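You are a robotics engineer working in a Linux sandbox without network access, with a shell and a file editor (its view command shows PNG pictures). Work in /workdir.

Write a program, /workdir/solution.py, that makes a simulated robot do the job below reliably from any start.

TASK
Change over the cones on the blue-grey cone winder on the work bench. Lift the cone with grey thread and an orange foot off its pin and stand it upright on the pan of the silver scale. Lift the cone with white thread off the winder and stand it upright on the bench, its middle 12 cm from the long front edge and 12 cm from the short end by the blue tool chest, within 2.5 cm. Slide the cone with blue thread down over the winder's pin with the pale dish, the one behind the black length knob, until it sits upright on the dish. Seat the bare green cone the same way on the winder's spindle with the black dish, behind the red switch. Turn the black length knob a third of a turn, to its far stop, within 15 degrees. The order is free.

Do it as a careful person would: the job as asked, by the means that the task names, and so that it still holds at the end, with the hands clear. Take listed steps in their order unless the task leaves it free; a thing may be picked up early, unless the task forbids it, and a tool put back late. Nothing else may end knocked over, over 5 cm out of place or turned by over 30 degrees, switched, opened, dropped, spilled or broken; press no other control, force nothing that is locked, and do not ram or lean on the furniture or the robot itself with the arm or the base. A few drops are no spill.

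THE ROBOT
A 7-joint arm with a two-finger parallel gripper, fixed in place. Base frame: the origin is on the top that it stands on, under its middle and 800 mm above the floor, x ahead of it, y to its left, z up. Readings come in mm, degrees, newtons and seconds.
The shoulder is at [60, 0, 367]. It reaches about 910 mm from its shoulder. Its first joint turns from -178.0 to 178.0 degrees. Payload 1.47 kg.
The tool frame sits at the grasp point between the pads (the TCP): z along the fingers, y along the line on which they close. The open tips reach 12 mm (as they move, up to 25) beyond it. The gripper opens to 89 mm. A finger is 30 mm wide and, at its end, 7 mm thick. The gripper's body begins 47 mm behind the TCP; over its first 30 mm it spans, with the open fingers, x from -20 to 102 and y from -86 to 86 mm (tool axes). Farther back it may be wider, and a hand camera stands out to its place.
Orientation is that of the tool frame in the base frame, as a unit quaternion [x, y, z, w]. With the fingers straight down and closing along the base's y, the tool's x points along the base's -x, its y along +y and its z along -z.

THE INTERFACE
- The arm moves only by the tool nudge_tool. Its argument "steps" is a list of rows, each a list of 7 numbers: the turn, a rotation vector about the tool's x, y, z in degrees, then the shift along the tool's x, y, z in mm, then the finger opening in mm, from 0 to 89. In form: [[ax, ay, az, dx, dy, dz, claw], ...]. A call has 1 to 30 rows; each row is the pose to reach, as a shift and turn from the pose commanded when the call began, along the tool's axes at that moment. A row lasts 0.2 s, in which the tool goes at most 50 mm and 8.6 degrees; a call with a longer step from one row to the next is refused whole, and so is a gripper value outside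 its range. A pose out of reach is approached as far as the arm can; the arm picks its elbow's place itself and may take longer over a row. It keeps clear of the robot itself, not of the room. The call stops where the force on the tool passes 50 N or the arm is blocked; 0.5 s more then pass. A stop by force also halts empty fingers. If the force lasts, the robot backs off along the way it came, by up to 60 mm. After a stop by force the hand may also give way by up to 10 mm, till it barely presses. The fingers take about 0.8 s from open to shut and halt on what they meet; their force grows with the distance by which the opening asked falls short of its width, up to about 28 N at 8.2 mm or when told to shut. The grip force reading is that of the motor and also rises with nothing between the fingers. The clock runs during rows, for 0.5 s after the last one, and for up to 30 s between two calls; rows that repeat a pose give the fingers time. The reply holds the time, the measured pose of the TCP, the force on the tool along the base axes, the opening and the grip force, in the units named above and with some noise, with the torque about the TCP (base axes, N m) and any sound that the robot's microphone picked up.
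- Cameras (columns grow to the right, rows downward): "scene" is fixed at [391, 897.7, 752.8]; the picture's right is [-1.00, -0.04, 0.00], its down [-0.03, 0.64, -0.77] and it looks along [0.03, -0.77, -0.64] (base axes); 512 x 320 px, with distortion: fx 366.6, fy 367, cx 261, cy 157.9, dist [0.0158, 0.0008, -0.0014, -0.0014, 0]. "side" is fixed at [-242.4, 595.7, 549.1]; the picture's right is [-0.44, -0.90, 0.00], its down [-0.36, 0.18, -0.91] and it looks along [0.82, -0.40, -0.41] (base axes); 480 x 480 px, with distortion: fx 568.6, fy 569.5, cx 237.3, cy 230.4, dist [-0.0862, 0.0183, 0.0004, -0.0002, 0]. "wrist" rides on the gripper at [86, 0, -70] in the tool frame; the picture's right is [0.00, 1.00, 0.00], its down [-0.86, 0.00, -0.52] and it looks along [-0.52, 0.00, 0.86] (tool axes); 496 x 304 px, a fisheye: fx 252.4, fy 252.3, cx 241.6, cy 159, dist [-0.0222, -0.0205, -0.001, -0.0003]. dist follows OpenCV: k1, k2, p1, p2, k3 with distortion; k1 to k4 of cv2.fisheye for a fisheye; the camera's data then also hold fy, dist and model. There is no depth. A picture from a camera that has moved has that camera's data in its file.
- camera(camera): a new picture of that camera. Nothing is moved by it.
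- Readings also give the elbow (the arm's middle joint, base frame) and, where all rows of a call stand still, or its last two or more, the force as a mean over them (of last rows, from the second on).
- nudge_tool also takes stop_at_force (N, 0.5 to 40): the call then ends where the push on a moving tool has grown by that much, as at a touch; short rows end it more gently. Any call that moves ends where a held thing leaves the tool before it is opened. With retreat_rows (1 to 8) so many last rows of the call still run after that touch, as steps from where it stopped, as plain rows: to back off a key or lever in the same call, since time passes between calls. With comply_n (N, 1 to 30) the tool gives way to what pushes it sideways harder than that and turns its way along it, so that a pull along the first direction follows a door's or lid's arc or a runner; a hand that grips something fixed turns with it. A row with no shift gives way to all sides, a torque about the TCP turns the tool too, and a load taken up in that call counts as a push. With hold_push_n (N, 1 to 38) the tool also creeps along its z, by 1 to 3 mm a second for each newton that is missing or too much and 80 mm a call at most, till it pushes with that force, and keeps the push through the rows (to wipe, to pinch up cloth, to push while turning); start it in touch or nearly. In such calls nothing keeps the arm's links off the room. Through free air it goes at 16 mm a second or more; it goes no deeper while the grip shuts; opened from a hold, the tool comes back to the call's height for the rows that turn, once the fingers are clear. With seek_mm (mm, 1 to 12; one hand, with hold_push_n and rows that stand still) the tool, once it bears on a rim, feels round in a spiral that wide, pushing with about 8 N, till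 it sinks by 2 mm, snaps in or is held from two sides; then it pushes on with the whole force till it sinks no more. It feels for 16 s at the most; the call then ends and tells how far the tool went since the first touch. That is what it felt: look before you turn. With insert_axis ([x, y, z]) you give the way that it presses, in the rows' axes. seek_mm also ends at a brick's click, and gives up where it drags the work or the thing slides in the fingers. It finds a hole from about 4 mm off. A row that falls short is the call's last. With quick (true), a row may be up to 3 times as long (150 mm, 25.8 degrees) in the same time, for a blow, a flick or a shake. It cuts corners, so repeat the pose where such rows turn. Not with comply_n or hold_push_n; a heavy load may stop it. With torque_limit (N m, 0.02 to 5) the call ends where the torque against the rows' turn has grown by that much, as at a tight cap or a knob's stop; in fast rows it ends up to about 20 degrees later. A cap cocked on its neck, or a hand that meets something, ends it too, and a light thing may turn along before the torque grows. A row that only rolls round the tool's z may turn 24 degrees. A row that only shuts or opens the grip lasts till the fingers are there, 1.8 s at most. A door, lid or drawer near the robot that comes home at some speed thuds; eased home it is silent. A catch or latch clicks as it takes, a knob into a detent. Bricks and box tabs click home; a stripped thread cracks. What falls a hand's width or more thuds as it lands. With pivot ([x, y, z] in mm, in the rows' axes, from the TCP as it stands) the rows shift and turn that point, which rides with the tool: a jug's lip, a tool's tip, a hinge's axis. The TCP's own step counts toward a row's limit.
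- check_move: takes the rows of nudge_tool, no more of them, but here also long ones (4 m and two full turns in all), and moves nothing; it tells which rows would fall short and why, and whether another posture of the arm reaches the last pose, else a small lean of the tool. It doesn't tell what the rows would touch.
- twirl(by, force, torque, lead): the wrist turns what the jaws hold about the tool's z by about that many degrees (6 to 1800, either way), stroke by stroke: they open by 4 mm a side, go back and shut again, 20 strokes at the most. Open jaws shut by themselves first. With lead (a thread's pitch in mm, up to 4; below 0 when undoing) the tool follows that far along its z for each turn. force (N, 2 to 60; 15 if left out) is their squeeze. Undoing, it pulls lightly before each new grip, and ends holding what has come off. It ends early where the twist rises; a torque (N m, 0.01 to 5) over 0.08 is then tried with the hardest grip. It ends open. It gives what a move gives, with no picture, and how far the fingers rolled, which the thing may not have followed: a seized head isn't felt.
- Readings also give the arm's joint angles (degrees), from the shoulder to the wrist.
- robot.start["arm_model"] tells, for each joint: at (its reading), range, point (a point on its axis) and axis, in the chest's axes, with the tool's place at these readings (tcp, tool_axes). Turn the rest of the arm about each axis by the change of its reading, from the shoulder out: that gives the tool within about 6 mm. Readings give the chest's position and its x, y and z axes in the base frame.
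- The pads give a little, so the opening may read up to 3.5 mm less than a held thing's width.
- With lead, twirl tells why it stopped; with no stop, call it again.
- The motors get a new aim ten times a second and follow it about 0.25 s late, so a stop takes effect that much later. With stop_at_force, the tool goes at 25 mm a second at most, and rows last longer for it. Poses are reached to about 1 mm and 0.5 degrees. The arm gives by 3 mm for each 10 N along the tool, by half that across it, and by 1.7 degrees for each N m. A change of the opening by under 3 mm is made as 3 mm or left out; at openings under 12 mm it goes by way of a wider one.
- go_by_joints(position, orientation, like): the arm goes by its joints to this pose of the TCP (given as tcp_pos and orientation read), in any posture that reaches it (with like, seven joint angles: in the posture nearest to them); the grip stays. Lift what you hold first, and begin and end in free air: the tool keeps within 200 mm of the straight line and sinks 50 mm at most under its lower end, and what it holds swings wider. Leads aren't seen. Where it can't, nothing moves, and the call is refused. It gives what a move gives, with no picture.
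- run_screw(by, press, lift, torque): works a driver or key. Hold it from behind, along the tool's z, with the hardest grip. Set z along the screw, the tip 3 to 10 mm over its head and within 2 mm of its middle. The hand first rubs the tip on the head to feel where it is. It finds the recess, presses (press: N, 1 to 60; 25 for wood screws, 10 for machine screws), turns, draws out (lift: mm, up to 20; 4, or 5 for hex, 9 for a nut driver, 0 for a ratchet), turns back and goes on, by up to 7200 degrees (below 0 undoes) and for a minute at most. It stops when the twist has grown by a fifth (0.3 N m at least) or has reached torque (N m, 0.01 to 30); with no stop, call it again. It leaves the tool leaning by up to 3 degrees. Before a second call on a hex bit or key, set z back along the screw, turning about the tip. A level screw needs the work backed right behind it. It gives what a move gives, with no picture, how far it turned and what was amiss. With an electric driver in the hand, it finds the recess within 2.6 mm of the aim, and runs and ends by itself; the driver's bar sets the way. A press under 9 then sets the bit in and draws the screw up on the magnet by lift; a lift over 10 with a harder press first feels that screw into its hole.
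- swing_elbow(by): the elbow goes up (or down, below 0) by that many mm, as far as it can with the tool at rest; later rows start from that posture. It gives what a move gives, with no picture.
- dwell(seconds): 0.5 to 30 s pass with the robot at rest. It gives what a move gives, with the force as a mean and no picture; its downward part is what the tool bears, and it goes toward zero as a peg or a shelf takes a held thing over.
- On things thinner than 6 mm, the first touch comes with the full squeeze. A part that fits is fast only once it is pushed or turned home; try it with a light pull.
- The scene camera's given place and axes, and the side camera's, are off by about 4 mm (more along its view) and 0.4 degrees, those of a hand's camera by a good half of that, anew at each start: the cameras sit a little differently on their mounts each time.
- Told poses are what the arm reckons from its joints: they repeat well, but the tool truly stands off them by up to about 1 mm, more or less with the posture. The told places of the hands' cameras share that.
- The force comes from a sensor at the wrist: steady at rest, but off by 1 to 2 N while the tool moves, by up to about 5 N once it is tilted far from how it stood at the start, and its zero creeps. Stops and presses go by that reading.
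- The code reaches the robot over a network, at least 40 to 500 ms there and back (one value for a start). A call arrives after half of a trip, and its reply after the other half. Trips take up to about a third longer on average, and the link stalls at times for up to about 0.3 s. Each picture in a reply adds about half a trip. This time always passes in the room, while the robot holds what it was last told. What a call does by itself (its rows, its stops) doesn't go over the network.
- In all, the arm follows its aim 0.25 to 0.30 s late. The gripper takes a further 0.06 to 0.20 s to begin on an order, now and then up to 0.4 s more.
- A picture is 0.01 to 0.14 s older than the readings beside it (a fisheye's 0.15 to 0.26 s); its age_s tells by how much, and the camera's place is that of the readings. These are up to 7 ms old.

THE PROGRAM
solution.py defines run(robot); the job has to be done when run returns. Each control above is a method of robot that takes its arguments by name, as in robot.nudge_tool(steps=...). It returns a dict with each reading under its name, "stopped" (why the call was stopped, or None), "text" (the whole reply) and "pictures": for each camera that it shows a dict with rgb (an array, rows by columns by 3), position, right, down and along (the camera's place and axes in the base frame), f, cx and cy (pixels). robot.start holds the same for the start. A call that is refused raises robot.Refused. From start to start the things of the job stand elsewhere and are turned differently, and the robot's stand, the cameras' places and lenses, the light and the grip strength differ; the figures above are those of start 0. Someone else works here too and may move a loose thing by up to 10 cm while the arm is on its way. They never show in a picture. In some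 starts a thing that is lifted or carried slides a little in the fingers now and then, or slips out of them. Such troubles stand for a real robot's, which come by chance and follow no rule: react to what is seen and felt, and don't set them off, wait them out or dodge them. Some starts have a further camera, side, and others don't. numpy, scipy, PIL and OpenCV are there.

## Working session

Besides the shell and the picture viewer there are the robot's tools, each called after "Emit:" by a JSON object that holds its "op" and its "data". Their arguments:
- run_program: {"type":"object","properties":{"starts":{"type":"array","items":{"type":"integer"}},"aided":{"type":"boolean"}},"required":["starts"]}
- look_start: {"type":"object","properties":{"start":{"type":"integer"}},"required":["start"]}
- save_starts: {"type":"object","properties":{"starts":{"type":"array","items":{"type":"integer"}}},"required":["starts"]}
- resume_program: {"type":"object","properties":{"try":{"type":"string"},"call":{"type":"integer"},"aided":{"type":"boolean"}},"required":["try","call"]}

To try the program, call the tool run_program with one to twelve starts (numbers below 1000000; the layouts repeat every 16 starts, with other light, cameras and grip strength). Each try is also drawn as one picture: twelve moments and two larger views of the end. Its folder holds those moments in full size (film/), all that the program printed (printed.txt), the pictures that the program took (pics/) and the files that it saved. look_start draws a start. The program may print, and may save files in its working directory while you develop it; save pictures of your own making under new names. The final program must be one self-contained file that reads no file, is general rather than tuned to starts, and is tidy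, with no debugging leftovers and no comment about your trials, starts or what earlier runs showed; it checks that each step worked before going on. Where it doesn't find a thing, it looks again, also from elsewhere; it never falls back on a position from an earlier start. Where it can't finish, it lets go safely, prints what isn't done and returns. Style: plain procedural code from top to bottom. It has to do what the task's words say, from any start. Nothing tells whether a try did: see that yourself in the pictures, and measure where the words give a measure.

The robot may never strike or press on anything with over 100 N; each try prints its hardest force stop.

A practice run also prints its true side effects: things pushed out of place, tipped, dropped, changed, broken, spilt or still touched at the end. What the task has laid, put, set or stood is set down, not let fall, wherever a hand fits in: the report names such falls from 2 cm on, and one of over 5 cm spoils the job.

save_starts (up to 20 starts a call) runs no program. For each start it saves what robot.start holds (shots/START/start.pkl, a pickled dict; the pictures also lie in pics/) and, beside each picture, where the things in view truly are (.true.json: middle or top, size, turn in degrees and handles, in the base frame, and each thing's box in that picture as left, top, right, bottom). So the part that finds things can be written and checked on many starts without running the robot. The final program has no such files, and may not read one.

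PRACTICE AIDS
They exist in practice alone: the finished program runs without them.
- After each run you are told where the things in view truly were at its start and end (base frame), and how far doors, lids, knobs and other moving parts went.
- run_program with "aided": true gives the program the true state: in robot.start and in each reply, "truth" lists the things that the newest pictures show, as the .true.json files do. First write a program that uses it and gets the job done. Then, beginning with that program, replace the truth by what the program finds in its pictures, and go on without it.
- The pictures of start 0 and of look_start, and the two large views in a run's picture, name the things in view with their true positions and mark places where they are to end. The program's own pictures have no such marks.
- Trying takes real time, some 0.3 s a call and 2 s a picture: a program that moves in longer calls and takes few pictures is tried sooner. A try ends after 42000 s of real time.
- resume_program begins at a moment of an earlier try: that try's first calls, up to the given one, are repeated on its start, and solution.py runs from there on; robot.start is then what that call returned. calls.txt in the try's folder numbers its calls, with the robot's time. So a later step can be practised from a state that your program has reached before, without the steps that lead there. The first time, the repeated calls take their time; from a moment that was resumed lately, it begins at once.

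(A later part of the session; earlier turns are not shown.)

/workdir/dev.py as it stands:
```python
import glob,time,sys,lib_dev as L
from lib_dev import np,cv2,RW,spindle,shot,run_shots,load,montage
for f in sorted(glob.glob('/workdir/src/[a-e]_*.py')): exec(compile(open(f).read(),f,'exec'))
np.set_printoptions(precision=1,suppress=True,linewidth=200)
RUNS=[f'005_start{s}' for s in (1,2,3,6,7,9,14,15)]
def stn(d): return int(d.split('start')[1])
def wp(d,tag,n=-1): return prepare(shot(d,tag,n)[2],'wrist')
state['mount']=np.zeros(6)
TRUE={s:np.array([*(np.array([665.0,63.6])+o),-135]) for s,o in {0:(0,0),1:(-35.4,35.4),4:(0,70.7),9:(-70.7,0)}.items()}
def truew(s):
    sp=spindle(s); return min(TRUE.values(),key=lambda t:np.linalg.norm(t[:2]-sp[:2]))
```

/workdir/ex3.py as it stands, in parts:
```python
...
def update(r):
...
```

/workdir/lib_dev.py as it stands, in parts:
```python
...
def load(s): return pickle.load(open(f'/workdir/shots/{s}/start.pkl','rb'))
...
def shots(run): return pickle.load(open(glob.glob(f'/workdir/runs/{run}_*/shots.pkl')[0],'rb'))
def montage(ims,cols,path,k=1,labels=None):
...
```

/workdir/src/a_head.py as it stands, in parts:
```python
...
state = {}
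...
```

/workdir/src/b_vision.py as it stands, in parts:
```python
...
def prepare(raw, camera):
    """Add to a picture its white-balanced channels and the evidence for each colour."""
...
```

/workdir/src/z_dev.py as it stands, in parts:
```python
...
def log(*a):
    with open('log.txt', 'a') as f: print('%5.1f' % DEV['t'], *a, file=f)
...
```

```bash
cd /workdir && cut -c1-210 runs/006_start0/log.txt | head -150
```

```text
  0.0    spot_winder [ 670.4   55.5 -134.3] (0.7s)
  1.9 #1 swing_to<find_winder<survey n 2 [  -1.  -598.2  449.7] yaw 0 pitch 90 F [0.2, 0.1, -0.2] w 89.0 q [  64    6    6   90   -1   84 -111] 
  4.3 #2 swing_to<find_winder<survey n 0 [ -29.9 -399.9  449.9] yaw 16 pitch 90 F [-0.1, 0.1, 0.1] w 89.0 q [  49    4   -3   92    0   84 -150] 
  4.3    plan_route [[-30, -400, 380]] gap 50 (0.0s)
  5.5 #3 travel<look_from<find_winder n 3 [ -30.  -400.3  380.6] yaw 16 pitch 90 F [0.3, 0.0, 0.5] w 89.0 q [  48    3   -2  104    0   72 -150] 
  5.5 #4 look 0 look_from<find_winder<survey
  5.5    plan_route [[170, -300, 380]] gap 50 (0.0s)
  8.0 #5 travel<look_from<find_winder n 8 [ 169.9 -299.2  379.8] yaw -14 pitch 90 F [0.4, -0.3, 0.0] w 89.0 q [  36  -33   -7  138   -4   75 -135] 
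  8.0 #6 look 1 look_from<find_winder<survey
  8.0    plan_route [[-60, -190, 340]] gap 50 (0.0s)
 10.6 #7 travel<look_from<find_winder n 9 [ -60.8 -190.2  341.4] yaw -39 pitch 90 F [0.2, 0.0, -0.1] w 89.0 q [  32   18   -8   91    3   71 -118] 
 10.6 #8 look 2 look_from<find_winder<survey
 10.6    spot_winder [ 666.1   61.  -135. ] (0.3s)
 10.6    measure_winder True [ 664.7   64.1 -134.8] [ 0.5 -0.4 -3.5 -0.  -0.2  0. ] (0.2s)
 10.6    find_scale [ 196.2 -294.1    0. ] -134.7 (0.7s)
 10.6    find_bench_edge 135.3 534.8 (0.1s)
 10.6    find_bench_edge 45.2 333.9 (0.1s)
 10.6    find_cone ('grey', 3, [0.91, 0.91, 0.91], '[ 0.7  0.1 85. ] tilt 0.0 ERR [-0.7 -0.5  0. ] true tilt 0') (1.8s)
 10.6    find_cone ('green', 3, [0.86, 0.86, 0.87], '[  40.2 -479.3    0. ] tilt 0.0 ERR [-1.9 -1.9  0. ] true tilt 0') (1.3s)
 10.6    find_cone ('blue', 3, [0.84, 0.84, 0.85], '[ -96.5 -358.4    0. ] tilt 0.0 ERR [-1.8 -0.   0. ] true tilt 0') (1.9s)
 10.6    find_cone ('white', 3, [0.87, 0.87, 0.89], '[-170.     0.8   79. ] tilt 0.0 ERR [-0.   0.2  0. ] true tilt 0') (1.6s)
 10.6    next_step grey (0.0s)
 10.6    next_step grey (0.0s)
 10.6    best_pose yaw -32 pitch 90 z 213 open 78 gap 31.5 (0.1s)
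 10.6    plan_route [[1, 0, 353]] gap 50 (0.0s)
 20.8 #9 travel<approach<take n 7 [  1.1  -0.1 352.6] yaw -32 pitch 90 F [0.0, 0.1, 0.3] w 78.1 q [  14   28  -11   76    6   77 -145] 
 20.8 #10 look 3 look_at_cone<approach<take
 20.8    find_cone ('grey', 1, [0.91, 0.92], '[ 0.6 -0.  85. ] tilt 0.0 ERR [-0.7 -0.3  0. ] true tilt 0') (0.2s)
 20.8 #11 look 4 look_at_cone<approach<take
 20.8    find_cone ('grey', 1, [0.91, 0.92], '[ 0.7 -0.6 85. ] tilt 0.0 ERR [-1.2  0.   0. ] true tilt 0') (0.2s)
 20.8    best_pose yaw -32 pitch 90 z 213 open 78 gap 31.6 (0.0s)
 20.8    plan_route [[1, -1, 293]] gap 38 (0.0s)
 23.3 #12 travel<approach<take n 2 [  0.4   0.3 292.3] yaw -32 pitch 90 F [-0.1, 0.2, 0.0] w 78.1 q [  16   29  -13   84    7   68 -146] 
 23.3 #13 look 5 look_at_cone<approach<take
 23.3    find_cone ('grey', 1, [0.93, 0.94], '[ 0.8 -0.3 85. ] tilt 0.0 ERR [-1.1 -0.3  0. ] true tilt 0') (0.2s)
 23.3 #14 look 6 look_at_cone<approach<take
 23.3    find_cone ('grey', 1, [0.93, 0.94], '[ 0.8 -0.3 85. ] tilt 0.0 ERR [-1.1 -0.3  0. ] true tilt 0') (0.1s)
 23.3    find_cone ('grey', 2, [0.93, 0.93], '[ 0.9 -0.4 85. ] tilt 0.0 ERR [-1.2 -0.2  0. ] true tilt 0') (0.4s)
 23.3    best_pose yaw -32 pitch 90 z 213 open 78 gap 31.4 (0.0s)
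 23.3    plan_route [[1, 0, 293]] gap 38 (0.0s)
 25.2 #15 travel<take<move_cone n 1 [  1.3  -0.3 293.4] yaw -32 pitch 90 F [-0.6, -0.1, 0.0] w 78.1 q [  16   29  -13   84    7   68 -146] 
 29.0 #16 take<move_cone<<module> n 9 [  0.4  -0.4 212.6] yaw -32 pitch 90 F [0.1, 0.2, 0.2] w 78.1 q [  15   33  -11   91    7   56 -146] 
 29.0 #17 look 7 take<move_cone<<module>
 31.2 #18 set_fingers<take<move_cone n 1 [  0.2  -0.4 213.1] yaw -32 pitch 89 F [0.2, 0.0, 0.0] w 51.5 q [  15   33  -11   91    7   56 -146] 
 32.4 #19 lift_clear<move_cone<<module> n 2 [ -0.1  -0.1 227.9] yaw -32 pitch 89 F [0.2, 0.0, -1.4] w 51.5 q [  15   32  -11   90    7   58 -146] 
 34.9 #20 lift_clear<move_cone<<module> n 10 [  1.1  -0.5 362.6] yaw -32 pitch 90 F [0.1, 0.0, -1.5] w 51.5 q [  16   27  -13   75    6   78 -146] 
 34.9 #21 look 8 measure_held<lift_clear<move_cone
 34.9    measure_held ([0.94, 0.95], '[  2.6   0.  124.6] pitch 90.0 foot [  1.9  -2.  237.9] tilt 0.5 ERR [-2.4  1.7  2.9] true tilt 0') (0.2s)
 34.9    best_pose yaw -14 pitch 90 z 143 open 72 gap 50.0 (0.0s)
 34.9    plan_route [[1, -1, 363], [98, -137, 363], [117, -165, 363], [195, -274, 188]] gap 43 (0.4s)
 39.7 #22 travel<put<move_cone n 17 [ 193.  -274.2  187.8] yaw -15 pitch nan F [0.1, -0.3, -1.3] w 51.5 q [  26  -19   -3  162   -2   37 -141] 
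 39.7 #23 look 9 measure_held<put<move_cone
 39.7    measure_held ([0.93], '[  3.3  -0.  127.7] pitch 90.0 foot [ 194.7 -277.1   60.1] tilt 0.0 ERR [-3.1  1.   0.1] true tilt 1') (0.1s)
 41.2 #24 put<move_cone<<module> n 3 [ 194.3 -273.8  170.9] yaw -14 pitch 90 F [0.4, -0.1, -1.1] w 51.5 q [  27  -16   -4  163   -2   33 -141] 
 44.7 #25 lower_onto<put<move_cone n 19 [ 194.1 -273.   146.5] yaw -14 pitch 90 F [0.5, 0.2, 0.0] w 51.5 q [  27  -10   -4  164   -2   26 -141] stopped in row 15: the force on the tool changed by as much 
 44.7 #26 look 10 measure_held<lower_onto<put
 44.7    measure_held ([0.93], '[  2.9  -0.  125.9] pitch 90.0 foot [ 195.2 -275.5   20.6] tilt 0.2 ERR [-2.5  0.4  2.6] true tilt 0') (0.2s)
 46.2 #27 set_fingers<release<put n 1 [ 194.1 -273.1  146.5] yaw -14 pitch 90 F [0.1, -0.1, 0.2] w 72.0 q [  27  -10   -4  164   -2   26 -141] 
 48.1 #28 release<put<move_cone n 6 [ 195.  -273.4  226.7] yaw -14 pitch 90 F [0.1, -0.1, 0.0] w 72.0 q [  27  -26   -4  160   -2   46 -141] 
 48.1 #29 look 11 release<put<move_cone
 48.1    find_cone ('grey', 1, [0.91, 0.91], '[ 194.9 -273.4   18. ] tilt 0.0 ERR [-0.7  0.3  0. ] true tilt 0') (0.1s)
 48.1    next_step green (0.0s)
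 48.1    best_pose yaw 20 pitch 90 z 128 open 58 gap 50.0 (0.1s)
 48.1    plan_route [[149, -335, 268], [118, -376, 268], [102, -397, 268], [40, -479, 268]] gap 32 (0.1s)
 51.4 #30 travel<approach<take n 10 [  39.8 -479.4  267.4] yaw 20 pitch 90 F [-0.1, -0.3, 0.1] w 57.9 q [  45   -1   13  128    0   53 -142] 
 51.4 #31 look 12 look_at_cone<approach<take
 51.4    find_cone ('green', 1, [0.78, 0.86], '[  39.1 -479.6    0. ] tilt 0.0 ERR [-1.3 -0.9  0. ] true tilt 0') (0.1s)
 51.4 #32 look 13 look_at_cone<approach<take
 51.4    find_cone ('green', 1, [0.8, 0.86], '[  38.6 -479.6    0. ] tilt 0.0 ERR [-1.  -0.5  0. ] true tilt 0') (0.2s)
 51.4    best_pose yaw 20 pitch 90 z 128 open 58 gap 50.0 (0.1s)
 51.4    plan_route [[39, -480, 208]] gap 27 (0.1s)
 53.1 #33 travel<approach<take n 2 [  38.8 -479.9  208.2] yaw 20 pitch 90 F [-0.1, 0.0, 0.1] w 57.9 q [  45    5   13  132   -2   42 -141] 
 53.1 #34 look 14 look_at_cone<approach<take
 53.1    find_cone ('green', 1, [0.92, 0.93], '[ -15.2 -476.7    0. ] tilt 0.0 ERR [-7.  -5.4  0. ] true tilt 0') (0.2s)
 53.1 #35 look 15 look_at_cone<approach<take
 53.1    find_cone ('green', 1, [0.92, 0.95], '[ -52.1 -474.6    0. ] tilt 0.0 ERR [-1.5  0.3  0. ] true tilt 0') (0.2s)
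 53.1 #36 look 16 look_at_cone<approach<take
 53.1    find_cone ('green', 1, [0.94, 0.95], '[ -52.6 -474.5    0. ] tilt 0.0 ERR [-1.1  0.6  0. ] true tilt 0') (0.2s)
 53.1    best_pose yaw 17 pitch 90 z 128 open 58 gap 50.0 (0.1s)
 53.1    plan_route [[-53, -474, 268]] gap 50 (0.0s)
 56.4 #37 travel<approach<take n 4 [ -52.  -474.7  267.9] yaw 17 pitch 90 F [0.1, 0.2, 0.1] w 57.9 q [  44   15   12  108   -4   57 -139] 
 56.4 #38 look 17 look_at_cone<approach<take
 56.4    find_cone ('green', 1, [0.86, 0.88], '[ -51.8 -474.1    0. ] tilt 0.0 ERR [-1.4 -0.2  0. ] true tilt 0') (0.1s)
 56.4 #39 look 18 look_at_cone<approach<take
 56.4    find_cone ('green', 1, [0.77, 0.86], '[ -51.8 -474.1    0. ] tilt 0.0 ERR [-1.4 -0.2  0. ] true tilt 0') (0.2s)
 56.4    best_pose yaw 17 pitch 90 z 128 open 58 gap 50.0 (0.1s)
 56.4    plan_route [[-52, -474, 208]] gap 27 (0.1s)
 58.1 #40 travel<approach<take n 2 [ -51.5 -473.6  208.2] yaw 17 pitch 90 F [0.1, 0.2, 0.1] w 57.9 q [  44   20   12  112   -5   48 -138] 
 58.1 #41 look 19 look_at_cone<approach<take
 58.1    find_cone ('green', 1, [0.91, 0.92], '[ -51.7 -474.1    0. ] tilt 0.0 ERR [-1.5 -0.3  0. ] true tilt 0') (0.1s)
 58.1 #42 look 20 look_at_cone<approach<take
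 58.1    find_cone ('green', 1, [0.9, 0.92], '[ -52.5 -474.7    0. ] tilt 0.0 ERR [-1.4  0.7  0. ] true tilt 0') (0.1s)
 58.1    find_cone ('green', 2, [0.88, 0.89], '[ -52.3 -474.5    0. ] tilt 0.0 ERR [-1.4  0.4  0. ] true tilt 0') (0.2s)
 58.1    best_pose yaw 17 pitch 90 z 128 open 58 gap 50.0 (0.1s)
 58.1    plan_route [[-52, -475, 208]] gap 27 (0.1s)
 60.0 #43 travel<take<move_cone n 1 [ -52.5 -475.   207.7] yaw 17 pitch 90 F [0.2, 0.0, 0.0] w 57.9 q [  44   20   12  112   -6   48 -138] 
 63.8 #44 take<move_cone<<module> n 8 [ -51.5 -474.1  127.4] yaw 17 pitch 90 F [-0.2, 0.1, 0.0] w 57.9 q [  44   29   11  114   -9   38 -136] 
 63.8 #45 look 21 take<move_cone<<module>
 65.4 #46 set_fingers<take<move_cone n 1 [ -51.4 -474.   127.6] yaw 17 pitch 90 F [0.0, 0.0, -0.1] w 34.6 q [  44   29   11  114   -9   38 -136] 
 71.4 #47 lift_clear<move_cone<<module> n 18 [-152.1 -473.9  208. ] yaw 17 pitch nan F [0.0, -0.1, -0.5] w 34.6 q [  46   38   10   83   -7   59 -139] 
 71.4 #48 look 22 measure_held<lift_clear<move_cone
 71.4    measure_held ([0.95, 0.96], '[ -0.1   0.  129.2] pitch 90.0 foot [-152.2 -473.8   78.8] tilt 0.0 ERR [-1.5 -0.2 -1.2] true tilt 0') (0.1s)
 71.4    best_pose yaw -32 pitch 90 z 214 open 52 gap 18.2 (0.0s)
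 71.4    plan_route [[-152, -474, 365], [-76, -237, 365], [-61, -190, 365], [0, 0, 365]] gap 45 (0.4s)
 77.5 #49 travel<put<move_cone n 24 [ -0.4  -2.  366.3] yaw -32 pitch 90 F [0.5, 0.5, 0.2] w 0.0 q [  11   28   -7   74    3   79 -144] stopped in row 24: the held thing left the tool; the command
 77.5 TROUBLE the green cone slipped out of the fingers
 77.5    next_step green (0.0s)
 77.5    plan_route [[191, -68, 380]] gap 50 (0.0s)
 79.7 #50 travel<look_from<search n 7 [191.6 -67.7 379.7] yaw -19 pitch 90 F [0.1, 0.1, -0.2] w 0.0 q [   7  -11   -9  120   -2   71 -163] 
 79.7 #51 look 23 look_from<search<move_cone
 79.7    plan_route [[78, -207, 380]] gap 50 (0.0s)
 82.5 #52 travel<look_from<search n 6 [  78.  -206.2  381.3] yaw -19 pitch nan F [-0.1, -0.2, -0.1] w 0.0 q [  16   -9    4  118    1   71 -141] 
 82.5 #53 look 24 look_from<search<move_cone
 82.5    find_cone ('green', 2, [0.78, 0.9, 0.9], '[-140.5 -307.2   46. ] tilt 102.1 ERR [-3.  -0.5  0.4] true tilt 100') (1.1s)
 82.5    best_pose None (0.1s)
 82.5 TROUBLE there is no room to take the green cone
 82.5    next_step green (0.0s)
 82.5    best_pose None (0.1s)
 82.5 TROUBLE there is no room to take the green cone
 82.5    next_step white (0.0s)
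 82.5    best_pose yaw -20 pitch 35 z 169 open 69 gap 26.4 (0.1s)
 82.5    plan_route [[-128, -90, 309]] gap 50 (0.0s)
 87.1 #54 travel<approach<take n 9 [-127.9  -91.2  307.9] yaw -20 pitch 65 F [-0.3, 1.7, -0.6] w 68.8 q [  21   27    3   91  -25   46 -122] 
 87.1 #55 look 25 look_at_cone<approach<take
 87.1    find_cone ('white', 1, [0.9, 0.92], '[-169.7    1.1   79. ] tilt 0.0 ERR [-0.1 -0.2  0. ] true tilt 0') (0.1s)
 87.1 #56 look 26 look_at_cone<approach<take
 87.1    find_cone ('white', 1, [0.9, 0.91], '[-169.5    0.7   79. ] tilt 0.0 ERR [-0.5 -0.1  0. ] true tilt 0') (0.1s)
 87.1    best_pose yaw -20 pitch 35 z 169 open 69 gap 26.6 (0.1s)
 87.1    plan_route [[-134, -76, 184]] gap 49 (0.0s)
 89.7 #57 travel<approach<take n 6 [-133.6  -75.8  184.6] yaw -20 pitch 35 F [-0.7, 2.9, -0.2] w 69.1 q [ 48  41 -29 101 -82  22 -55] 
 89.7 #58 look 27 look_at_cone<approach<take
 89.7    find_cone ('white', 1, [0.91, 0.91], '[-168.4   -0.1   79. ] tilt 0.0 ERR [-1.8 -0.2  0. ] true tilt 0') (0.1s)
 89.7 #59 look 28 look_at_cone<approach<take
 89.7    find_cone ('white', 1, [0.91, 0.91], '[-168.9    0.2   79. ] tilt 0.0 ERR [-1.2 -0.2  0. ] true tilt 0') (0.1s)
 89.7    find_cone ('white', 2, [0.91, 0.91], '[-169.3    0.4   79. ] tilt 0.0 ERR [-0.8 -0.1  0. ] true tilt 0') (0.2s)
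 89.7    best_pose yaw -20 pitch 35 z 169 open 69 gap 26.8 (0.1s)
 89.7    plan_route [[-133, -77, 184]] gap 49 (0.0s)
 91.3 #60 travel<take<move_cone n 1 [-132.5  -76.6  183.6] yaw -19 pitch 35 F [-0.8, 2.8, -0.4] w 68.8 q [ 48  41 -29 101 -83  22 -54] 
 95.3 #61 take<move_cone<<module> n 9 [-169.1    0.4  168.7] yaw -20 pitch 35 F [-0.8, 2.7, -0.2] w 68.8 q [ 36  52 -25  84 -75  18 -65] 
 95.3 #62 look 29 take<move_cone<<module>
 97.2 #63 set_fingers<take<move_cone n 1 [-169.3    0.2  169.1] yaw -20 pitch 35 F [-0.7, 2.8, -0.1] w 40.6 q [ 36  52 -25  84 -75  18 -65] 
101.2 #64 lift_clear<move_cone<<module> n 14 [-169.5    0.3  249. ] yaw -20 pitch 35 F [-0.6, 2.9, -1.0] w 40.6 q [ 34  42 -21  87 -69  22 -77] 
101.2 #65 look 30 measure_held<lift_clear<move_cone
101.2    measure_held ([0.9, 0.92], '[75.  -0.  49.9] pitch 35.0 foot [-168.8   -1.5  159. ] tilt 0.2 ERR [-2.7  0.9 -0. ] true tilt 0') (0.1s)
104.6 #66 lift_clear<move_cone<<module> n 11 [-154.4  -33.9  294.2] yaw -20 pitch 25 F [-0.7, 3.1, -0.9] w 40.6 q [ 46  35 -29  96 -85  27 -59] 
104.6 #67 look 31 measure_held<lift_clear<move_cone
104.6    measure_held ([0.92], '[74.9 -0.  50.9] pitch 35.0 foot [-160.4  -21.6  204.7] tilt 9.5 ERR [-1.8  0.7 -0.5] true tilt 9') (0.1s)
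108.2 #68 lift_clear<move_cone<<module> n 12 [-126.3  -94.9  296.4] yaw -20 pitch 25 F [-0.5, 3.0, -0.9] w 40.3 q [ 56  27 -31 108 -89  33 -54] 
108.2 #69 look 32 measure_held<lift_clear<move_cone
108.2    measure_held ([0.94], '[96.  -0.  74.3] pitch 40.1 foot [-137.6  -70.   178.1] tilt 15.3 ERR [ 1.1 -0.2  0.1] true tilt 14') (0.1s)
```

```bash
cd /workdir && cat > lg.sh <<'E'
#!/bin/bash
# lg.sh run from_t to_t
awk -v a=$2 -v b=$3 '$1>=a && $1<=b' /workdir/runs/$1/log.txt | sed -e 's/<<module>//; s/<move_cone//; s/  */ /g; s/\[ /[/g; s/ \]/]/g' | grep -v " look [0-9]* \(look_at\|measure_held\)" | cut -c1-190
E
chmod +x lg.sh; cat >> dev.py <<'E'
import pickle
def rshots(d):
    out=[];f=open(f'/workdir/runs/{d}/shots.pkl','rb')
    while True:
        try: x=pickle.load(f)
        except EOFError: return out
        x[2]['rgb']=cv2.imdecode(x[2]['rgb'],1); out.append(x)
def restore(x):
    state.update(x[3]); state['cones']=dict(x[3]['cones']); return prepare(x[2],x[1])
def show(d,idx,cols=4,k=.8,path='/workdir/pics/m.png'):
    sh=rshots(d); idx=[i for i in idx if i<len(sh)]; montage([sh[i][2]['rgb'] for i in idx],cols,path,k,[f'{i} {sh[i][0][:24]}' for i in idx])
E
./lg.sh 006_start7 70 260 | grep -v plan_route | head -120
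```

```text
 74.8 #42 travel<put n 22 [-0.7 0.4 366.2] yaw -28 pitch 90 F [0.0, 0.2, -0.6] w 32.4 q [20 21 -13 84 5 75 -145] 
 74.8 measure_held ([0.96], '[1.7 -0. 124.4] pitch 90.0 foot [-0.8 -0.7 241.8] tilt 0.4 ERR [0.5 -0.3 3.8] true tilt 0') (0.1s)
 76.9 #44 put n 5 [-0.6 1.2 340.7] yaw -29 pitch 90 F [0.0, 0.0, -0.2] w 32.4 q [20 22 -13 87 5 72 -145] 
 81.9 #45 lower_onto<put n 22 [-0.2 1.3 234.] yaw -29 pitch 90 F [-0.2, -0.1, -0.2] w 32.4 q [19 27 -11 97 6 57 -146] 
 85.0 #46 lower_onto<put n 19 [-0.7 0.7 215.2] yaw -28 pitch 89 F [-0.9, 1.5, -0.3] w 32.4 q [21 28 -13 98 7 55 -147] stopped in row 12: the force on the tool changed by as much 
 85.0 measure_held ([0.97], '[1. -0. 124.9] pitch 90.0 foot [0.7 -0.8 90.3] tilt 0.6 ERR [1.6 0. 2.3] true tilt 1') (0.2s)
 86.6 #48 set_fingers<release<put n 1 [-0.4 2.3 215.4] yaw -28 pitch 90 F [-0.1, -0.3, 0.1] w 51.6 q [21 28 -13 98 7 54 -147] 
 88.5 #49 release<put n 6 [0.1 1.7 295.] yaw -28 pitch 90 F [0.0, -0.2, -0.1] w 51.6 q [20 23 -13 92 5 65 -146] 
 88.5 #50 look 20 release<put
 88.5 find_cone ('green', 1, [0.87, 0.98], '[-0.7 -0.1 85.] tilt 0.0 ERR [1.3 -1.8 0.] true tilt 0') (0.1s)
 88.5 next_step white (0.0s)
 88.5 best_pose yaw -44 pitch 38 z 178 open 69 gap 3.6 (0.3s)
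 92.2 #51 travel<approach<take n 7 [-116. -83.3 309.2] yaw -41 pitch 65 F [0.1, 0.0, -0.1] w 68.4 q [43 28 -18 88 -17 57 -102] 
 92.2 find_cone ('white', 1, [0.78, 0.86], '[-124. 14.3 82.7] tilt 3.8 ERR [-1.7 -0.3 4.5] true tilt 4') (0.1s)
 92.2 find_cone ('white', 1, [0.77, 0.9], '[-123.9 15.8 79.] tilt 4.3 ERR [1.5 -3.2 0.8] true tilt 4') (0.1s)
 92.2 find_cone ('white', 1, [0.77, 0.86], '[-123.9 14.3 82.9] tilt 3.6 ERR [-1.6 -0.1 4.7] true tilt 4') (0.1s)
 92.2 find_cone ('white', 1, [0.77, 0.86], '[-123.5 14.5 82.1] tilt 3.7 ERR [-1.3 -1. 3.9] true tilt 4') (0.1s)
 92.2 best_pose yaw -38 pitch 35 z 172 open 69 gap 4.1 (0.3s)
 96.5 #56 travel<approach<take n 5 [-104.1 -68.1 186.7] yaw -38 pitch 35 F [0.1, 0.2, 0.0] w 68.4 q [64 43 -38 105 -55 33 -57] 
 96.5 find_cone ('white', 1, [0.0], None) (0.0s)
 96.5 TROUBLE the white cone is not where it was
100.9 #58 let_go<_run_code n 9 [-91.2 -153.1 202.] yaw -38 pitch 35 F [0.4, 0.1, 0.1] w 68.4 q [73 36 -36 110 -54 42 -53] 
100.9 next_step white (0.0s)
104.0 #59 travel<look_from<search n 11 [95.3 -37.8 381.] yaw -11 pitch 90 F [0.1, -0.5, 0.0] w 68.4 q [46 0 -40 108 0 72 -163] 
104.0 #60 look 26 look_from<search
106.1 #61 travel<look_from<search n 6 [10.2 -185.6 379.3] yaw -11 pitch 90 F [-0.3, -0.7, 0.1] w 68.4 q [54 2 -28 106 1 72 -143] 
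106.1 #62 look 27 look_from<search
106.1 find_cone ('white', 2, [0.79, 0.87], '[-122.6 16. 78.4] tilt 3.5 ERR [1.1 -3.1 0.3] true tilt 4') (0.3s)
106.1 best_pose yaw -44 pitch 37 z 178 open 69 gap 3.5 (0.3s)
109.1 #63 travel<approach<take n 7 [-117. -83.9 309.] yaw -42 pitch 65 F [0.0, 0.0, 0.3] w 68.4 q [57 32 -36 88 -6 55 -109] 
109.1 find_cone ('white', 1, [0.78, 0.89], '[-124.2 14.1 80.9] tilt 4.0 ERR [-0.5 -1. 2.7] true tilt 4') (0.2s)
109.1 find_cone ('white', 1, [0.78, 0.87], '[-123.9 14. 82.1] tilt 3.9 ERR [-1.1 -0.8 4.] true tilt 4') (0.1s)
109.1 best_pose yaw -38 pitch 36 z 172 open 69 gap 3.8 (0.3s)
112.1 #66 travel<approach<take n 5 [-103.7 -68.4 187.] yaw -38 pitch 36 F [0.3, 0.3, 0.0] w 68.4 q [79 54 -57 108 -26 23 -74] 
112.1 find_cone ('white', 1, [-0.01, 0.0], None) (0.1s)
112.1 TROUBLE the white cone is not where it was
116.6 #68 let_go<_run_code n 9 [-89.5 -152.2 202.3] yaw -38 pitch 36 F [0.2, 0.1, -0.1] w 68.4 q [92 49 -59 113 -27 30 -70] 
116.6 next_step white (0.0s)
120.1 #69 travel<look_from<search n 11 [95.6 -37.8 379.6] yaw -10 pitch 90 F [-0.1, -0.2, -0.1] w 68.4 q [74 1 -68 108 1 72 -163] 
120.1 #70 look 31 look_from<search
122.5 #71 travel<look_from<search n 6 [9.3 -186.4 379.] yaw -10 pitch 90 F [-0.1, -0.1, 0.0] w 68.4 q [80 3 -54 106 2 72 -144] 
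122.5 #72 look 32 look_from<search
122.5 find_cone ('white', 2, [0.79, 0.87], '[-122. 15.5 79.4] tilt 3.4 ERR [-0.2 -2.9 1.3] true tilt 4') (0.2s)
122.5 best_pose yaw -44 pitch 36 z 179 open 69 gap 4.3 (0.3s)
125.4 #73 travel<approach<take n 7 [-115.6 -83.9 308.8] yaw -41 pitch 65 F [-0.1, 0.3, -0.2] w 68.4 q [69 40 -54 88 10 56 -118] 
125.4 find_cone ('white', 1, [0.78, 0.89], '[-124.5 14.4 79.8] tilt 3.7 ERR [0.2 -0.6 1.6] true tilt 4') (0.1s)
125.4 find_cone ('white', 1, [0.78, 0.9], '[-124.2 15.6 79.6] tilt 4.1 ERR [1.1 -2.3 1.4] true tilt 4') (0.1s)
125.4 best_pose yaw -44 pitch 37 z 179 open 69 gap 3.4 (0.3s)
128.1 #76 travel<approach<take n 5 [-111.8 -65.6 196.] yaw -44 pitch 37 F [0.3, -0.1, 0.6] w 68.4 q [84 65 -64 102 3 29 -93] 
128.1 find_cone ('white', 1, [0.84, 0.94], '[-125.1 14.8 78.3] tilt 4.0 ERR [-0.2 -0.3 0.1] true tilt 4') (0.1s)
128.1 find_cone ('white', 1, [0.87, 0.93], '[-125.6 15.8 79.7] tilt 4.0 ERR [0.5 -0.4 1.5] true tilt 4') (0.1s)
128.1 find_cone ('white', 2, [0.83, 0.92], '[-125. 15.2 80.] tilt 4.0 ERR [0.6 -1.1 1.8] true tilt 4') (0.3s)
128.1 best_pose yaw -38 pitch 36 z 170 open 69 gap 2.8 (0.3s)
130.2 #79 travel<take n 1 [-105.3 -67.7 183.7] yaw -39 pitch 36 F [0.1, 0.2, -0.1] w 68.4 q [85 65 -64 108 2 21 -93] 
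134.4 #80 take n 9 [-118.1 16.5 169.4] yaw -39 pitch 36 F [-4.0, 0.9, 1.9] w 69.1 q [71 68 -60 98 3 18 -98] 
134.4 #81 look 37 take
136.7 #82 set_fingers<take n 1 [-118.8 17.7 169.5] yaw -38 pitch 36 F [0.2, 0.5, 0.1] w 43.9 q [70 68 -60 99 3 16 -98] 
142.9 #83 lift_clear n 18 [-68.3 -68.4 249.6] yaw -38 pitch 36 F [0.2, 0.1, -0.9] w 43.9 q [94 57 -73 118 1 21 -98] 
142.9 measure_held ([0.83, 0.91], '[81.4 -0. 25.2] pitch 22.7 foot [-70.7 -96.1 169.] tilt 13.7 ERR [-6.6 5.4 8.7] true tilt 4') (0.1s)
142.9 best_pose yaw 13 pitch 23 z 85 open 63 gap 13.5 (0.0s)
148.2 #85 travel<put n 19 [-219.1 -409.8 129.7] yaw 13 pitch 23 F [0.0, 0.0, -0.8] w 43.9 q [112 87 -68 103 -4 -4 -85] 
148.2 measure_held ([0.95], '[75. -0. 51.] pitch 35.7 foot [-234.4 -400.3 40.8] tilt 12.9 ERR [-2.2 1.3 0.7] true tilt 12') (0.1s)
149.8 #87 put n 3 [-213.7 -412.6 115.6] yaw 13 pitch 36 F [0.3, -0.3, -1.2] w 43.9 q [103 71 -56 102 -12 -2 -95] 
153.4 #88 lower_onto<put n 19 [-214.7 -411.8 92.1] yaw 13 pitch 36 F [0.0, 0.4, 0.1] w 43.7 q [102 74 -56 100 -11 -2 -93] stopped in row 15: the force on the tool changed by as much 
153.4 measure_held ([0.93], '[74.8 -0. 50.5] pitch 35.7 foot [-212.5 -413.1 1.9] tilt 0.1 ERR [-0.6 1.2 0.9] true tilt 1') (0.1s)
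155.0 #90 set_fingers<release<put n 1 [-214. -412.6 92.1] yaw 13 pitch 36 F [-0.1, 0.0, -0.2] w 62.9 q [102 74 -56 100 -11 -2 -93] 
158.0 #91 release<put n 6 [-141.6 -455.8 107.2] yaw 13 pitch 35 F [0.1, 0.1, -0.4] w 62.9 q [103 54 -46 107 -77 13 -40] 
158.0 #92 look 41 release<put
158.0 find_cone ('white', 1, [0.88, 0.9], '[-215.4 -410.1 0.] tilt 0.0 ERR [4.6 1.1 0.] true tilt 0') (0.1s)
158.0 next_step knob (0.0s)
162.9 #93 travel<turn_knob n 19 [-146.7 -161.3 315.8] yaw -45 pitch 90 F [-0.1, 0.3, 0.4] w 29.5 q [43 38 -22 67 14 77 -113] 
164.8 #94 look_at_knob<turn_knob n 5 [-184.5 -118.6 185.7] yaw -45 pitch 90 F [0.2, -0.1, -0.1] w 29.5 q [38 57 -21 57 19 69 -116] 
164.8 read_knob 2.0 (0.2s)
166.1 #96 turn_knob<_run_code n 1 [-185.1 -120.1 185.9] yaw -47 pitch 90 F [-0.2, -0.2, 0.0] w 29.5 q [38 56 -21 58 19 68 -114] 
169.6 #97 turn_knob<_run_code n 7 [-185. -119.9 116.5] yaw -47 pitch 90 F [-0.4, -0.3, 0.2] w 29.5 q [37 62 -19 59 19 62 -114] 
170.8 #98 set_fingers<turn_knob n 1 [-185.9 -119.8 116.1] yaw -47 pitch 90 F [4.3, 1.6, 0.2] w 10.1 q [37 62 -19 59 19 62 -114] 
172.7 #99 set_fingers<turn_knob n 1 [-185.9 -119.8 116.1] yaw -47 pitch 90 F [-0.1, -0.4, 0.2] w 13.9 q [37 62 -19 59 19 62 -114] 
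178.6 #100 turn_knob<_run_code n 27 [-184. -124.6 116.3] yaw -178 pitch 89 F [-3.7, -0.4, 1.2] w 16.8 q [46 67 -38 58 39 67 10] stopped in row 27: the torque grew by the amount asked; the 
179.9 #101 set_fingers<turn_knob n 1 [-184.7 -124.3 116.3] yaw -179 pitch 89 F [-0.2, -0.1, 0.0] w 29.5 q [46 67 -38 58 39 67 10] 
181.6 #102 turn_knob<_run_code n 5 [-184.8 -119.8 186.] yaw -179 pitch 89 F [0.0, -0.1, -0.1] w 29.5 q [45 62 -39 55 36 74 11] 
182.9 #103 look_at_knob<turn_knob n 3 [-185.5 -120.4 186.4] yaw -165 pitch 90 F [0.1, -0.1, 0.1] w 29.5 q [45 60 -37 57 34 72 -2] 
182.9 read_knob 122.0 (0.2s)
186.0 #105 turn_knob<_run_code n 10 [-184.1 -119.6 215.4] yaw -105 pitch 90 F [-0.3, -0.1, -0.1] w 29.5 q [40 56 -26 56 23 73 -58] 
188.8 #106 turn_knob<_run_code n 10 [-146.2 -160.8 316.5] yaw -45 pitch 90 F [0.1, 0.1, 0.8] w 29.5 q [42 38 -20 67 12 77 -112] 
188.8 next_step blue (0.0s)
188.8 best_pose yaw 5 pitch 28 z 90 open 86 gap 28.3 (0.1s)
191.6 #107 travel<approach<take n 10 [-8.1 -379.9 230.6] yaw 5 pitch 65 F [-0.1, 0.1, 0.2] w 85.9 q [70 3 -15 136 -39 30 -98] 
191.6 find_cone ('blue', 1, [0.92, 0.93], '[-85.2 -315.3 0.] tilt 0.0 ERR [1.5 -2. 0.] true tilt 0') (0.1s)
191.6 find_cone ('blue', 1, [0.91, 0.93], '[-86.4 -314.4 0.] tilt 0.0 ERR [2.9 -1.8 0.] true tilt 0') (0.1s)
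191.6 best_pose yaw 5 pitch 28 z 90 open 86 gap 28.3 (0.1s)
194.5 #110 travel<approach<take n 7 [-21.9 -368.7 104.8] yaw 5 pitch 28 F [0.2, 0.1, -0.2] w 85.9 q [86 33 -20 132 -106 46 -15] 
194.5 find_cone ('blue', 1, [0.93, 0.93], '[-86.1 -317. 0.] tilt 0.0 ERR [0.9 -0.1 0.] true tilt 0') (0.1s)
194.5 find_cone ('blue', 1, [0.93, 0.93], '[-87.6 -314.7 0.] tilt 0.0 ERR [3.6 -0.7 0.] true tilt 0') (0.1s)
194.5 find_cone ('blue', 2, [0.93, 0.93], '[-86.9 -314.7 0.] tilt 0.0 ERR [3.1 -1.2 0.] true tilt 0') (0.2s)
194.5 best_pose yaw 5 pitch 28 z 90 open 86 gap 28.3 (0.1s)
196.3 #113 travel<take n 1 [-21.3 -370.3 104.4] yaw 5 pitch 28 F [0.2, 0.3, -0.4] w 85.9 q [86 33 -20 132 -105 46 -15] 
200.5 #114 take n 9 [-87. -314.3 90.8] yaw 5 pitch 28 F [-0.3, 0.0, 0.0] w 85.9 q [78 41 -23 121 -113 39 -14] 
200.5 #115 look 48 take
202.9 #116 set_fingers<take n 1 [-87. -314.2 90.8] yaw 5 pitch 28 F [-0.3, -0.1, 2.6] w 61.7 q [78 41 -23 121 -113 39 -14] 
209.7 #117 lift_clear n 18 [-173.9 -264.5 170.7] yaw 5 pitch 28 F [0.0, 0.2, -2.4] w 60.5 q [70 39 -28 108 -108 28 -30] 
209.7 measure_held ([0.56, 0.96], '[80.3 0. 42.4] pitch 28.0 foot [-173.6 -264.8 79.9] tilt 0.1 ERR [13.8 2.7 78.9] true tilt 1') (0.2s)
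209.7 best_pose yaw -20 pitch 28 z 170 open 80 gap 27.6 (0.0s)
212.7 #119 travel<put n 8 [-124.4 -96. 296.1] yaw -20 pitch 18 F [0.2, 0.4, -2.1] w 58.1 q [67 28 -35 112 -93 42 -44] 
212.7 measure_held ([0.2], '[80.3 0. 42.4] pitch 28.0 foot [-131.1 -81.5 206.7] tilt 10.3 ERR [28. -20.8 79.4] true tilt 16') (0.1s)
216.6 #121 put n 13 [-153.6 -35.6 294.] yaw -20 pitch 18 F [0.2, 0.2, -2.2] w 58.1 q [60 36 -37 102 -92 34 -46] 
216.6 measure_held ([0.2], '[80.3 0. 42.4] pitch 28.0 foot [-160. -21.6 204.5] tilt 9.9 ERR [28.4 -20.9 79.3] true tilt 16') (0.1s)
220.0 #123 put n 11 [-170.7 1.1 253.9] yaw -20 pitch 28 F [0.6, -0.4, 3.7] w 58.1 q [47 42 -31 93 -79 24 -60] 
221.2 #124 lower_onto<put n 12 [-170.6 1.4 253.2] yaw -20 pitch 28 F [0.6, 0.3, -0.5] w 58.1 q [47 42 -31 93 -80 24 -60] stopped in row 3: the force on the tool changed by as much a
221.2 measure_held ([0.2], '[80.3 0. 42.4] pitch 28.0 foot [-170.6 0.7 162.4] tilt 0.3 ERR [42.4 -25.7 71.4] true tilt 26') (0.1s)
222.9 #126 lower_onto<put n 12 [-170.2 1.1 252.7] yaw -20 pitch 28 F [0.9, 0.2, -1.2] w 58.1 q [47 42 -31 93 -79 25 -60] stopped in row 4: the force on the tool changed by as much a
222.9 measure_held ([0.2], '[80.3 0. 42.4] pitch 28.0 foot [-170.2 0.7 161.9] tilt 0.2 ERR [42.9 -25.8 70.9] true tilt 27') (0.1s)
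224.7 #128 lower_onto<put n 12 [-170.4 1.3 251.7] yaw -20 pitch 28 F [0.0, 0.4, -1.3] w 57.6 q [47 42 -30 93 -79 25 -60] stopped in row 4: the force on the tool changed by as much a
224.7 measure_held ([0.2], '[80.3 0. 42.4] pitch 28.0 foot [-170.4 0.6 160.9] tilt 0.3 ERR [44.1 -26.8 69.9] true tilt 28') (0.2s)
224.7 TROUBLE the blue cone would not go down onto its place
226.4 #130 let_go<_run_code n 30 [-170.2 1.1 251.7] yaw -20 pitch 28 F [0.5, 0.1, -0.4] w 57.6 q [47 42 -30 93 -80 25 -60] stopped in row 3: the force on the tool changed by as much a
227.4 #131 set_fingers<release<let_go n 1 [-169.7 0.4 251.3] yaw -20 pitch 28 F [0.2, 0.2, -0.4] w 79.9 q [47 42 -30 93 -80 25 -60] 
229.5 #132 release<let_go n 6 [-134.3 -75.8 266.6] yaw -20 pitch 28 F [0.1, -1.3, 0.7] w 80.4 q [57 30 -30 107 -83 33 -55] 
229.5 #133 look 55 release<let_go
229.5 find_cone ('blue', 1, [-0.79, -0.79], None) (0.1s)
229.5 TROUBLE the blue cone is not where it was
```

```bash
cd /workdir && ls && cat build.sh lg.sh && cat src/a_head.py
```

```text
build.sh
core0.py
dev.py
ex1.py
ex2.py
ex3.py
lg.sh
lib_dev.py
pics
plan0.py
runs
shots
solution.py
src
start0
t1.py
t2.py
t3.py
t4.py
t5.py
t6.py
t7.py
#!/bin/bash
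# build.sh [dev] [extra files]
cd /workdir
if [ "$1" = dev ]; then shift; cat src/[a-e]_*.py src/z_dev.py "$@" > solution.py; else cat src/[a-e]_*.py > solution.py; fi
python3 -c "import ast;ast.parse(open('solution.py').read())" && wc -l solution.py
#!/bin/bash
# lg.sh run from_t to_t
awk -v a=$2 -v b=$3 '$1>=a && $1<=b' /workdir/runs/$1/log.txt | sed -e 's/<<module>//; s/<move_cone//; s/  */ /g; s/\[ /[/g; s/ \]/]/g' | grep -v " look [0-9]* \(look_at\|measure_held\)" | cut -c1-190
"""Change over the cones on the cone winder and set its length knob.

Units are mm and degrees, in the robot's base frame. The winder's frame has its
origin on the bench under the spindle, x to the right as seen from the winder's
front, y to its back and z up. A cone's pose is the middle of the underside of
its foot and the unit vector from there to its top.
"""
import cv2
import numpy as np
from scipy.ndimage import gaussian_filter1d, map_coordinates
from scipy.optimize import least_squares, minimize
from scipy.spatial.distance import cdist
from scipy.spatial.transform import Rotation

UP = np.array([0.0, 0.0, 1.0])

# The winder, in its own frame.
DECK_Z = 75.0
DECK_X, DECK_Y = (-240.0, 70.0), (-180.0, 62.0)
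SPINDLE = (0.0, 0.0, 85.0)
PIN = (-170.0, 0.0, 79.0)
PIN_TOP, SPINDLE_TOP = 186.0, 191.0
GUIDE_POST, GUIDE_Z = (-85.0, 51.0), 360.0
TENSION_DISC = (-85.0, 44.0, 203.0)
KNOB, SWITCH = (-185.0, -120.0), (25.0, -120.0)
LABEL_HALF = 37.5
KNOB_TRAVEL = 120.0

# The scale, about its middle.
SCALE_HALF = (83.5, 108.5)
PAN = (0.0, 18.0, 18.0)
TARE_BUTTON = (54.0, -86.0)

# The cones: thread radius and the colours of foot and body.
CONE_HEIGHT, FOOT_RADIUS = 173.5, 47.0
RADIUS = {"grey": 26.0, "white": 21.5, "blue": 30.0, "green": 16.0}
COLOURS = {"grey": ("orange", "plain"), "green": ("green", "green"),
           "blue": ("green", "blue"), "white": ("green", "plain")}

# The job.
ORDER = ("grey", "green", "white", "knob", "blue")
EDGE_DISTANCE = 120.0
TOLERANCE = {"grey": 22.0, "green": 18.0, "white": 15.0, "blue": 18.0, "knob": 9.0}
MOST_TRIES = 6

# Places of the tool from which its camera overlooks the bench: x, y, z and yaw in the winder's frame.
VIEWS = [(-30, -400, 380, 150), (170, -300, 380, 120), (-60, -190, 340, 95),
         (130, -380, 400, 90), (-120, -330, 400, 130), (200, -170, 400, 100), (-150, -200, 380, 120)]

# The way off the pin, under its thread guide: how far the foot is drawn toward the hand,
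# its height over the dish, and the lean of the cone's top toward the hand.
PIN_WAY = [(0, 80, 0), (9, 116, 10), (24, 126, 10), (90, 128, 10)]
PIN_YAWS = (115, 120, 110, 105)

state = {}


class Trouble(Exception):
    """A step did not work out."""


# ---------------------------------------------------------------- geometry

def unit(v):
    return np.asarray(v, float) / np.linalg.norm(v)


def rotation(vector):
    return cv2.Rodrigues(np.asarray(vector, float))[0]


def rotation_vector(matrix):
    return Rotation.from_matrix(matrix).as_rotvec()


def spin(degrees):
    return rotation(np.radians(degrees) * UP)


def heading(vector):
    return np.degrees(np.arctan2(vector[1], vector[0]))


def angle_between(a, b):
    return np.degrees(np.arccos(np.clip(unit(a) @ unit(b), -1, 1)))


def turn_onto(a, b):
    """The smallest rotation that takes the unit vector a to b."""
    normal = np.cross(a, b)
    return rotation(normal / (np.linalg.norm(normal) + 1e-12) * np.radians(angle_between(a, b)))


def across(axis):
    """Two unit vectors square to the axis and to each other."""
    first = unit(np.cross(axis, [0.6, 0.5, 0.62]))
    return first, np.cross(axis, first)


def level(vector):
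    return unit([vector[0], vector[1], 0.0])


def flat_distance(a, b):
    return float(np.hypot(a[0] - b[0], a[1] - b[1]))


def placed(pose, points):
    """Points of a thing that stands on the bench at pose (x, y, yaw), in the base frame."""
    return np.asarray(points, float) @ spin(pose[2]).T + [pose[0], pose[1], 0.0]


def local(pose, points):
    return (np.asarray(points, float) - [pose[0], pose[1], 0.0]) @ spin(pose[2])


def on_winder(*point):
    return placed(state["winder"], point)


def climb(score, start, steps):
    """The nearest peak of a score, searched with first steps of these sizes: its place and its height."""
    steps = np.asarray(steps, float)
    fit = minimize(lambda x: -score(start + x * steps), np.zeros(len(steps)), method="Nelder-Mead",
                   options={"initial_simplex": np.vstack([np.zeros(len(steps)), np.eye(len(steps))]),
                            "xatol": 0.06, "fatol": np.inf, "maxfev": 50 * len(steps)})
    return start + fit.x * steps, -fit.fun
```

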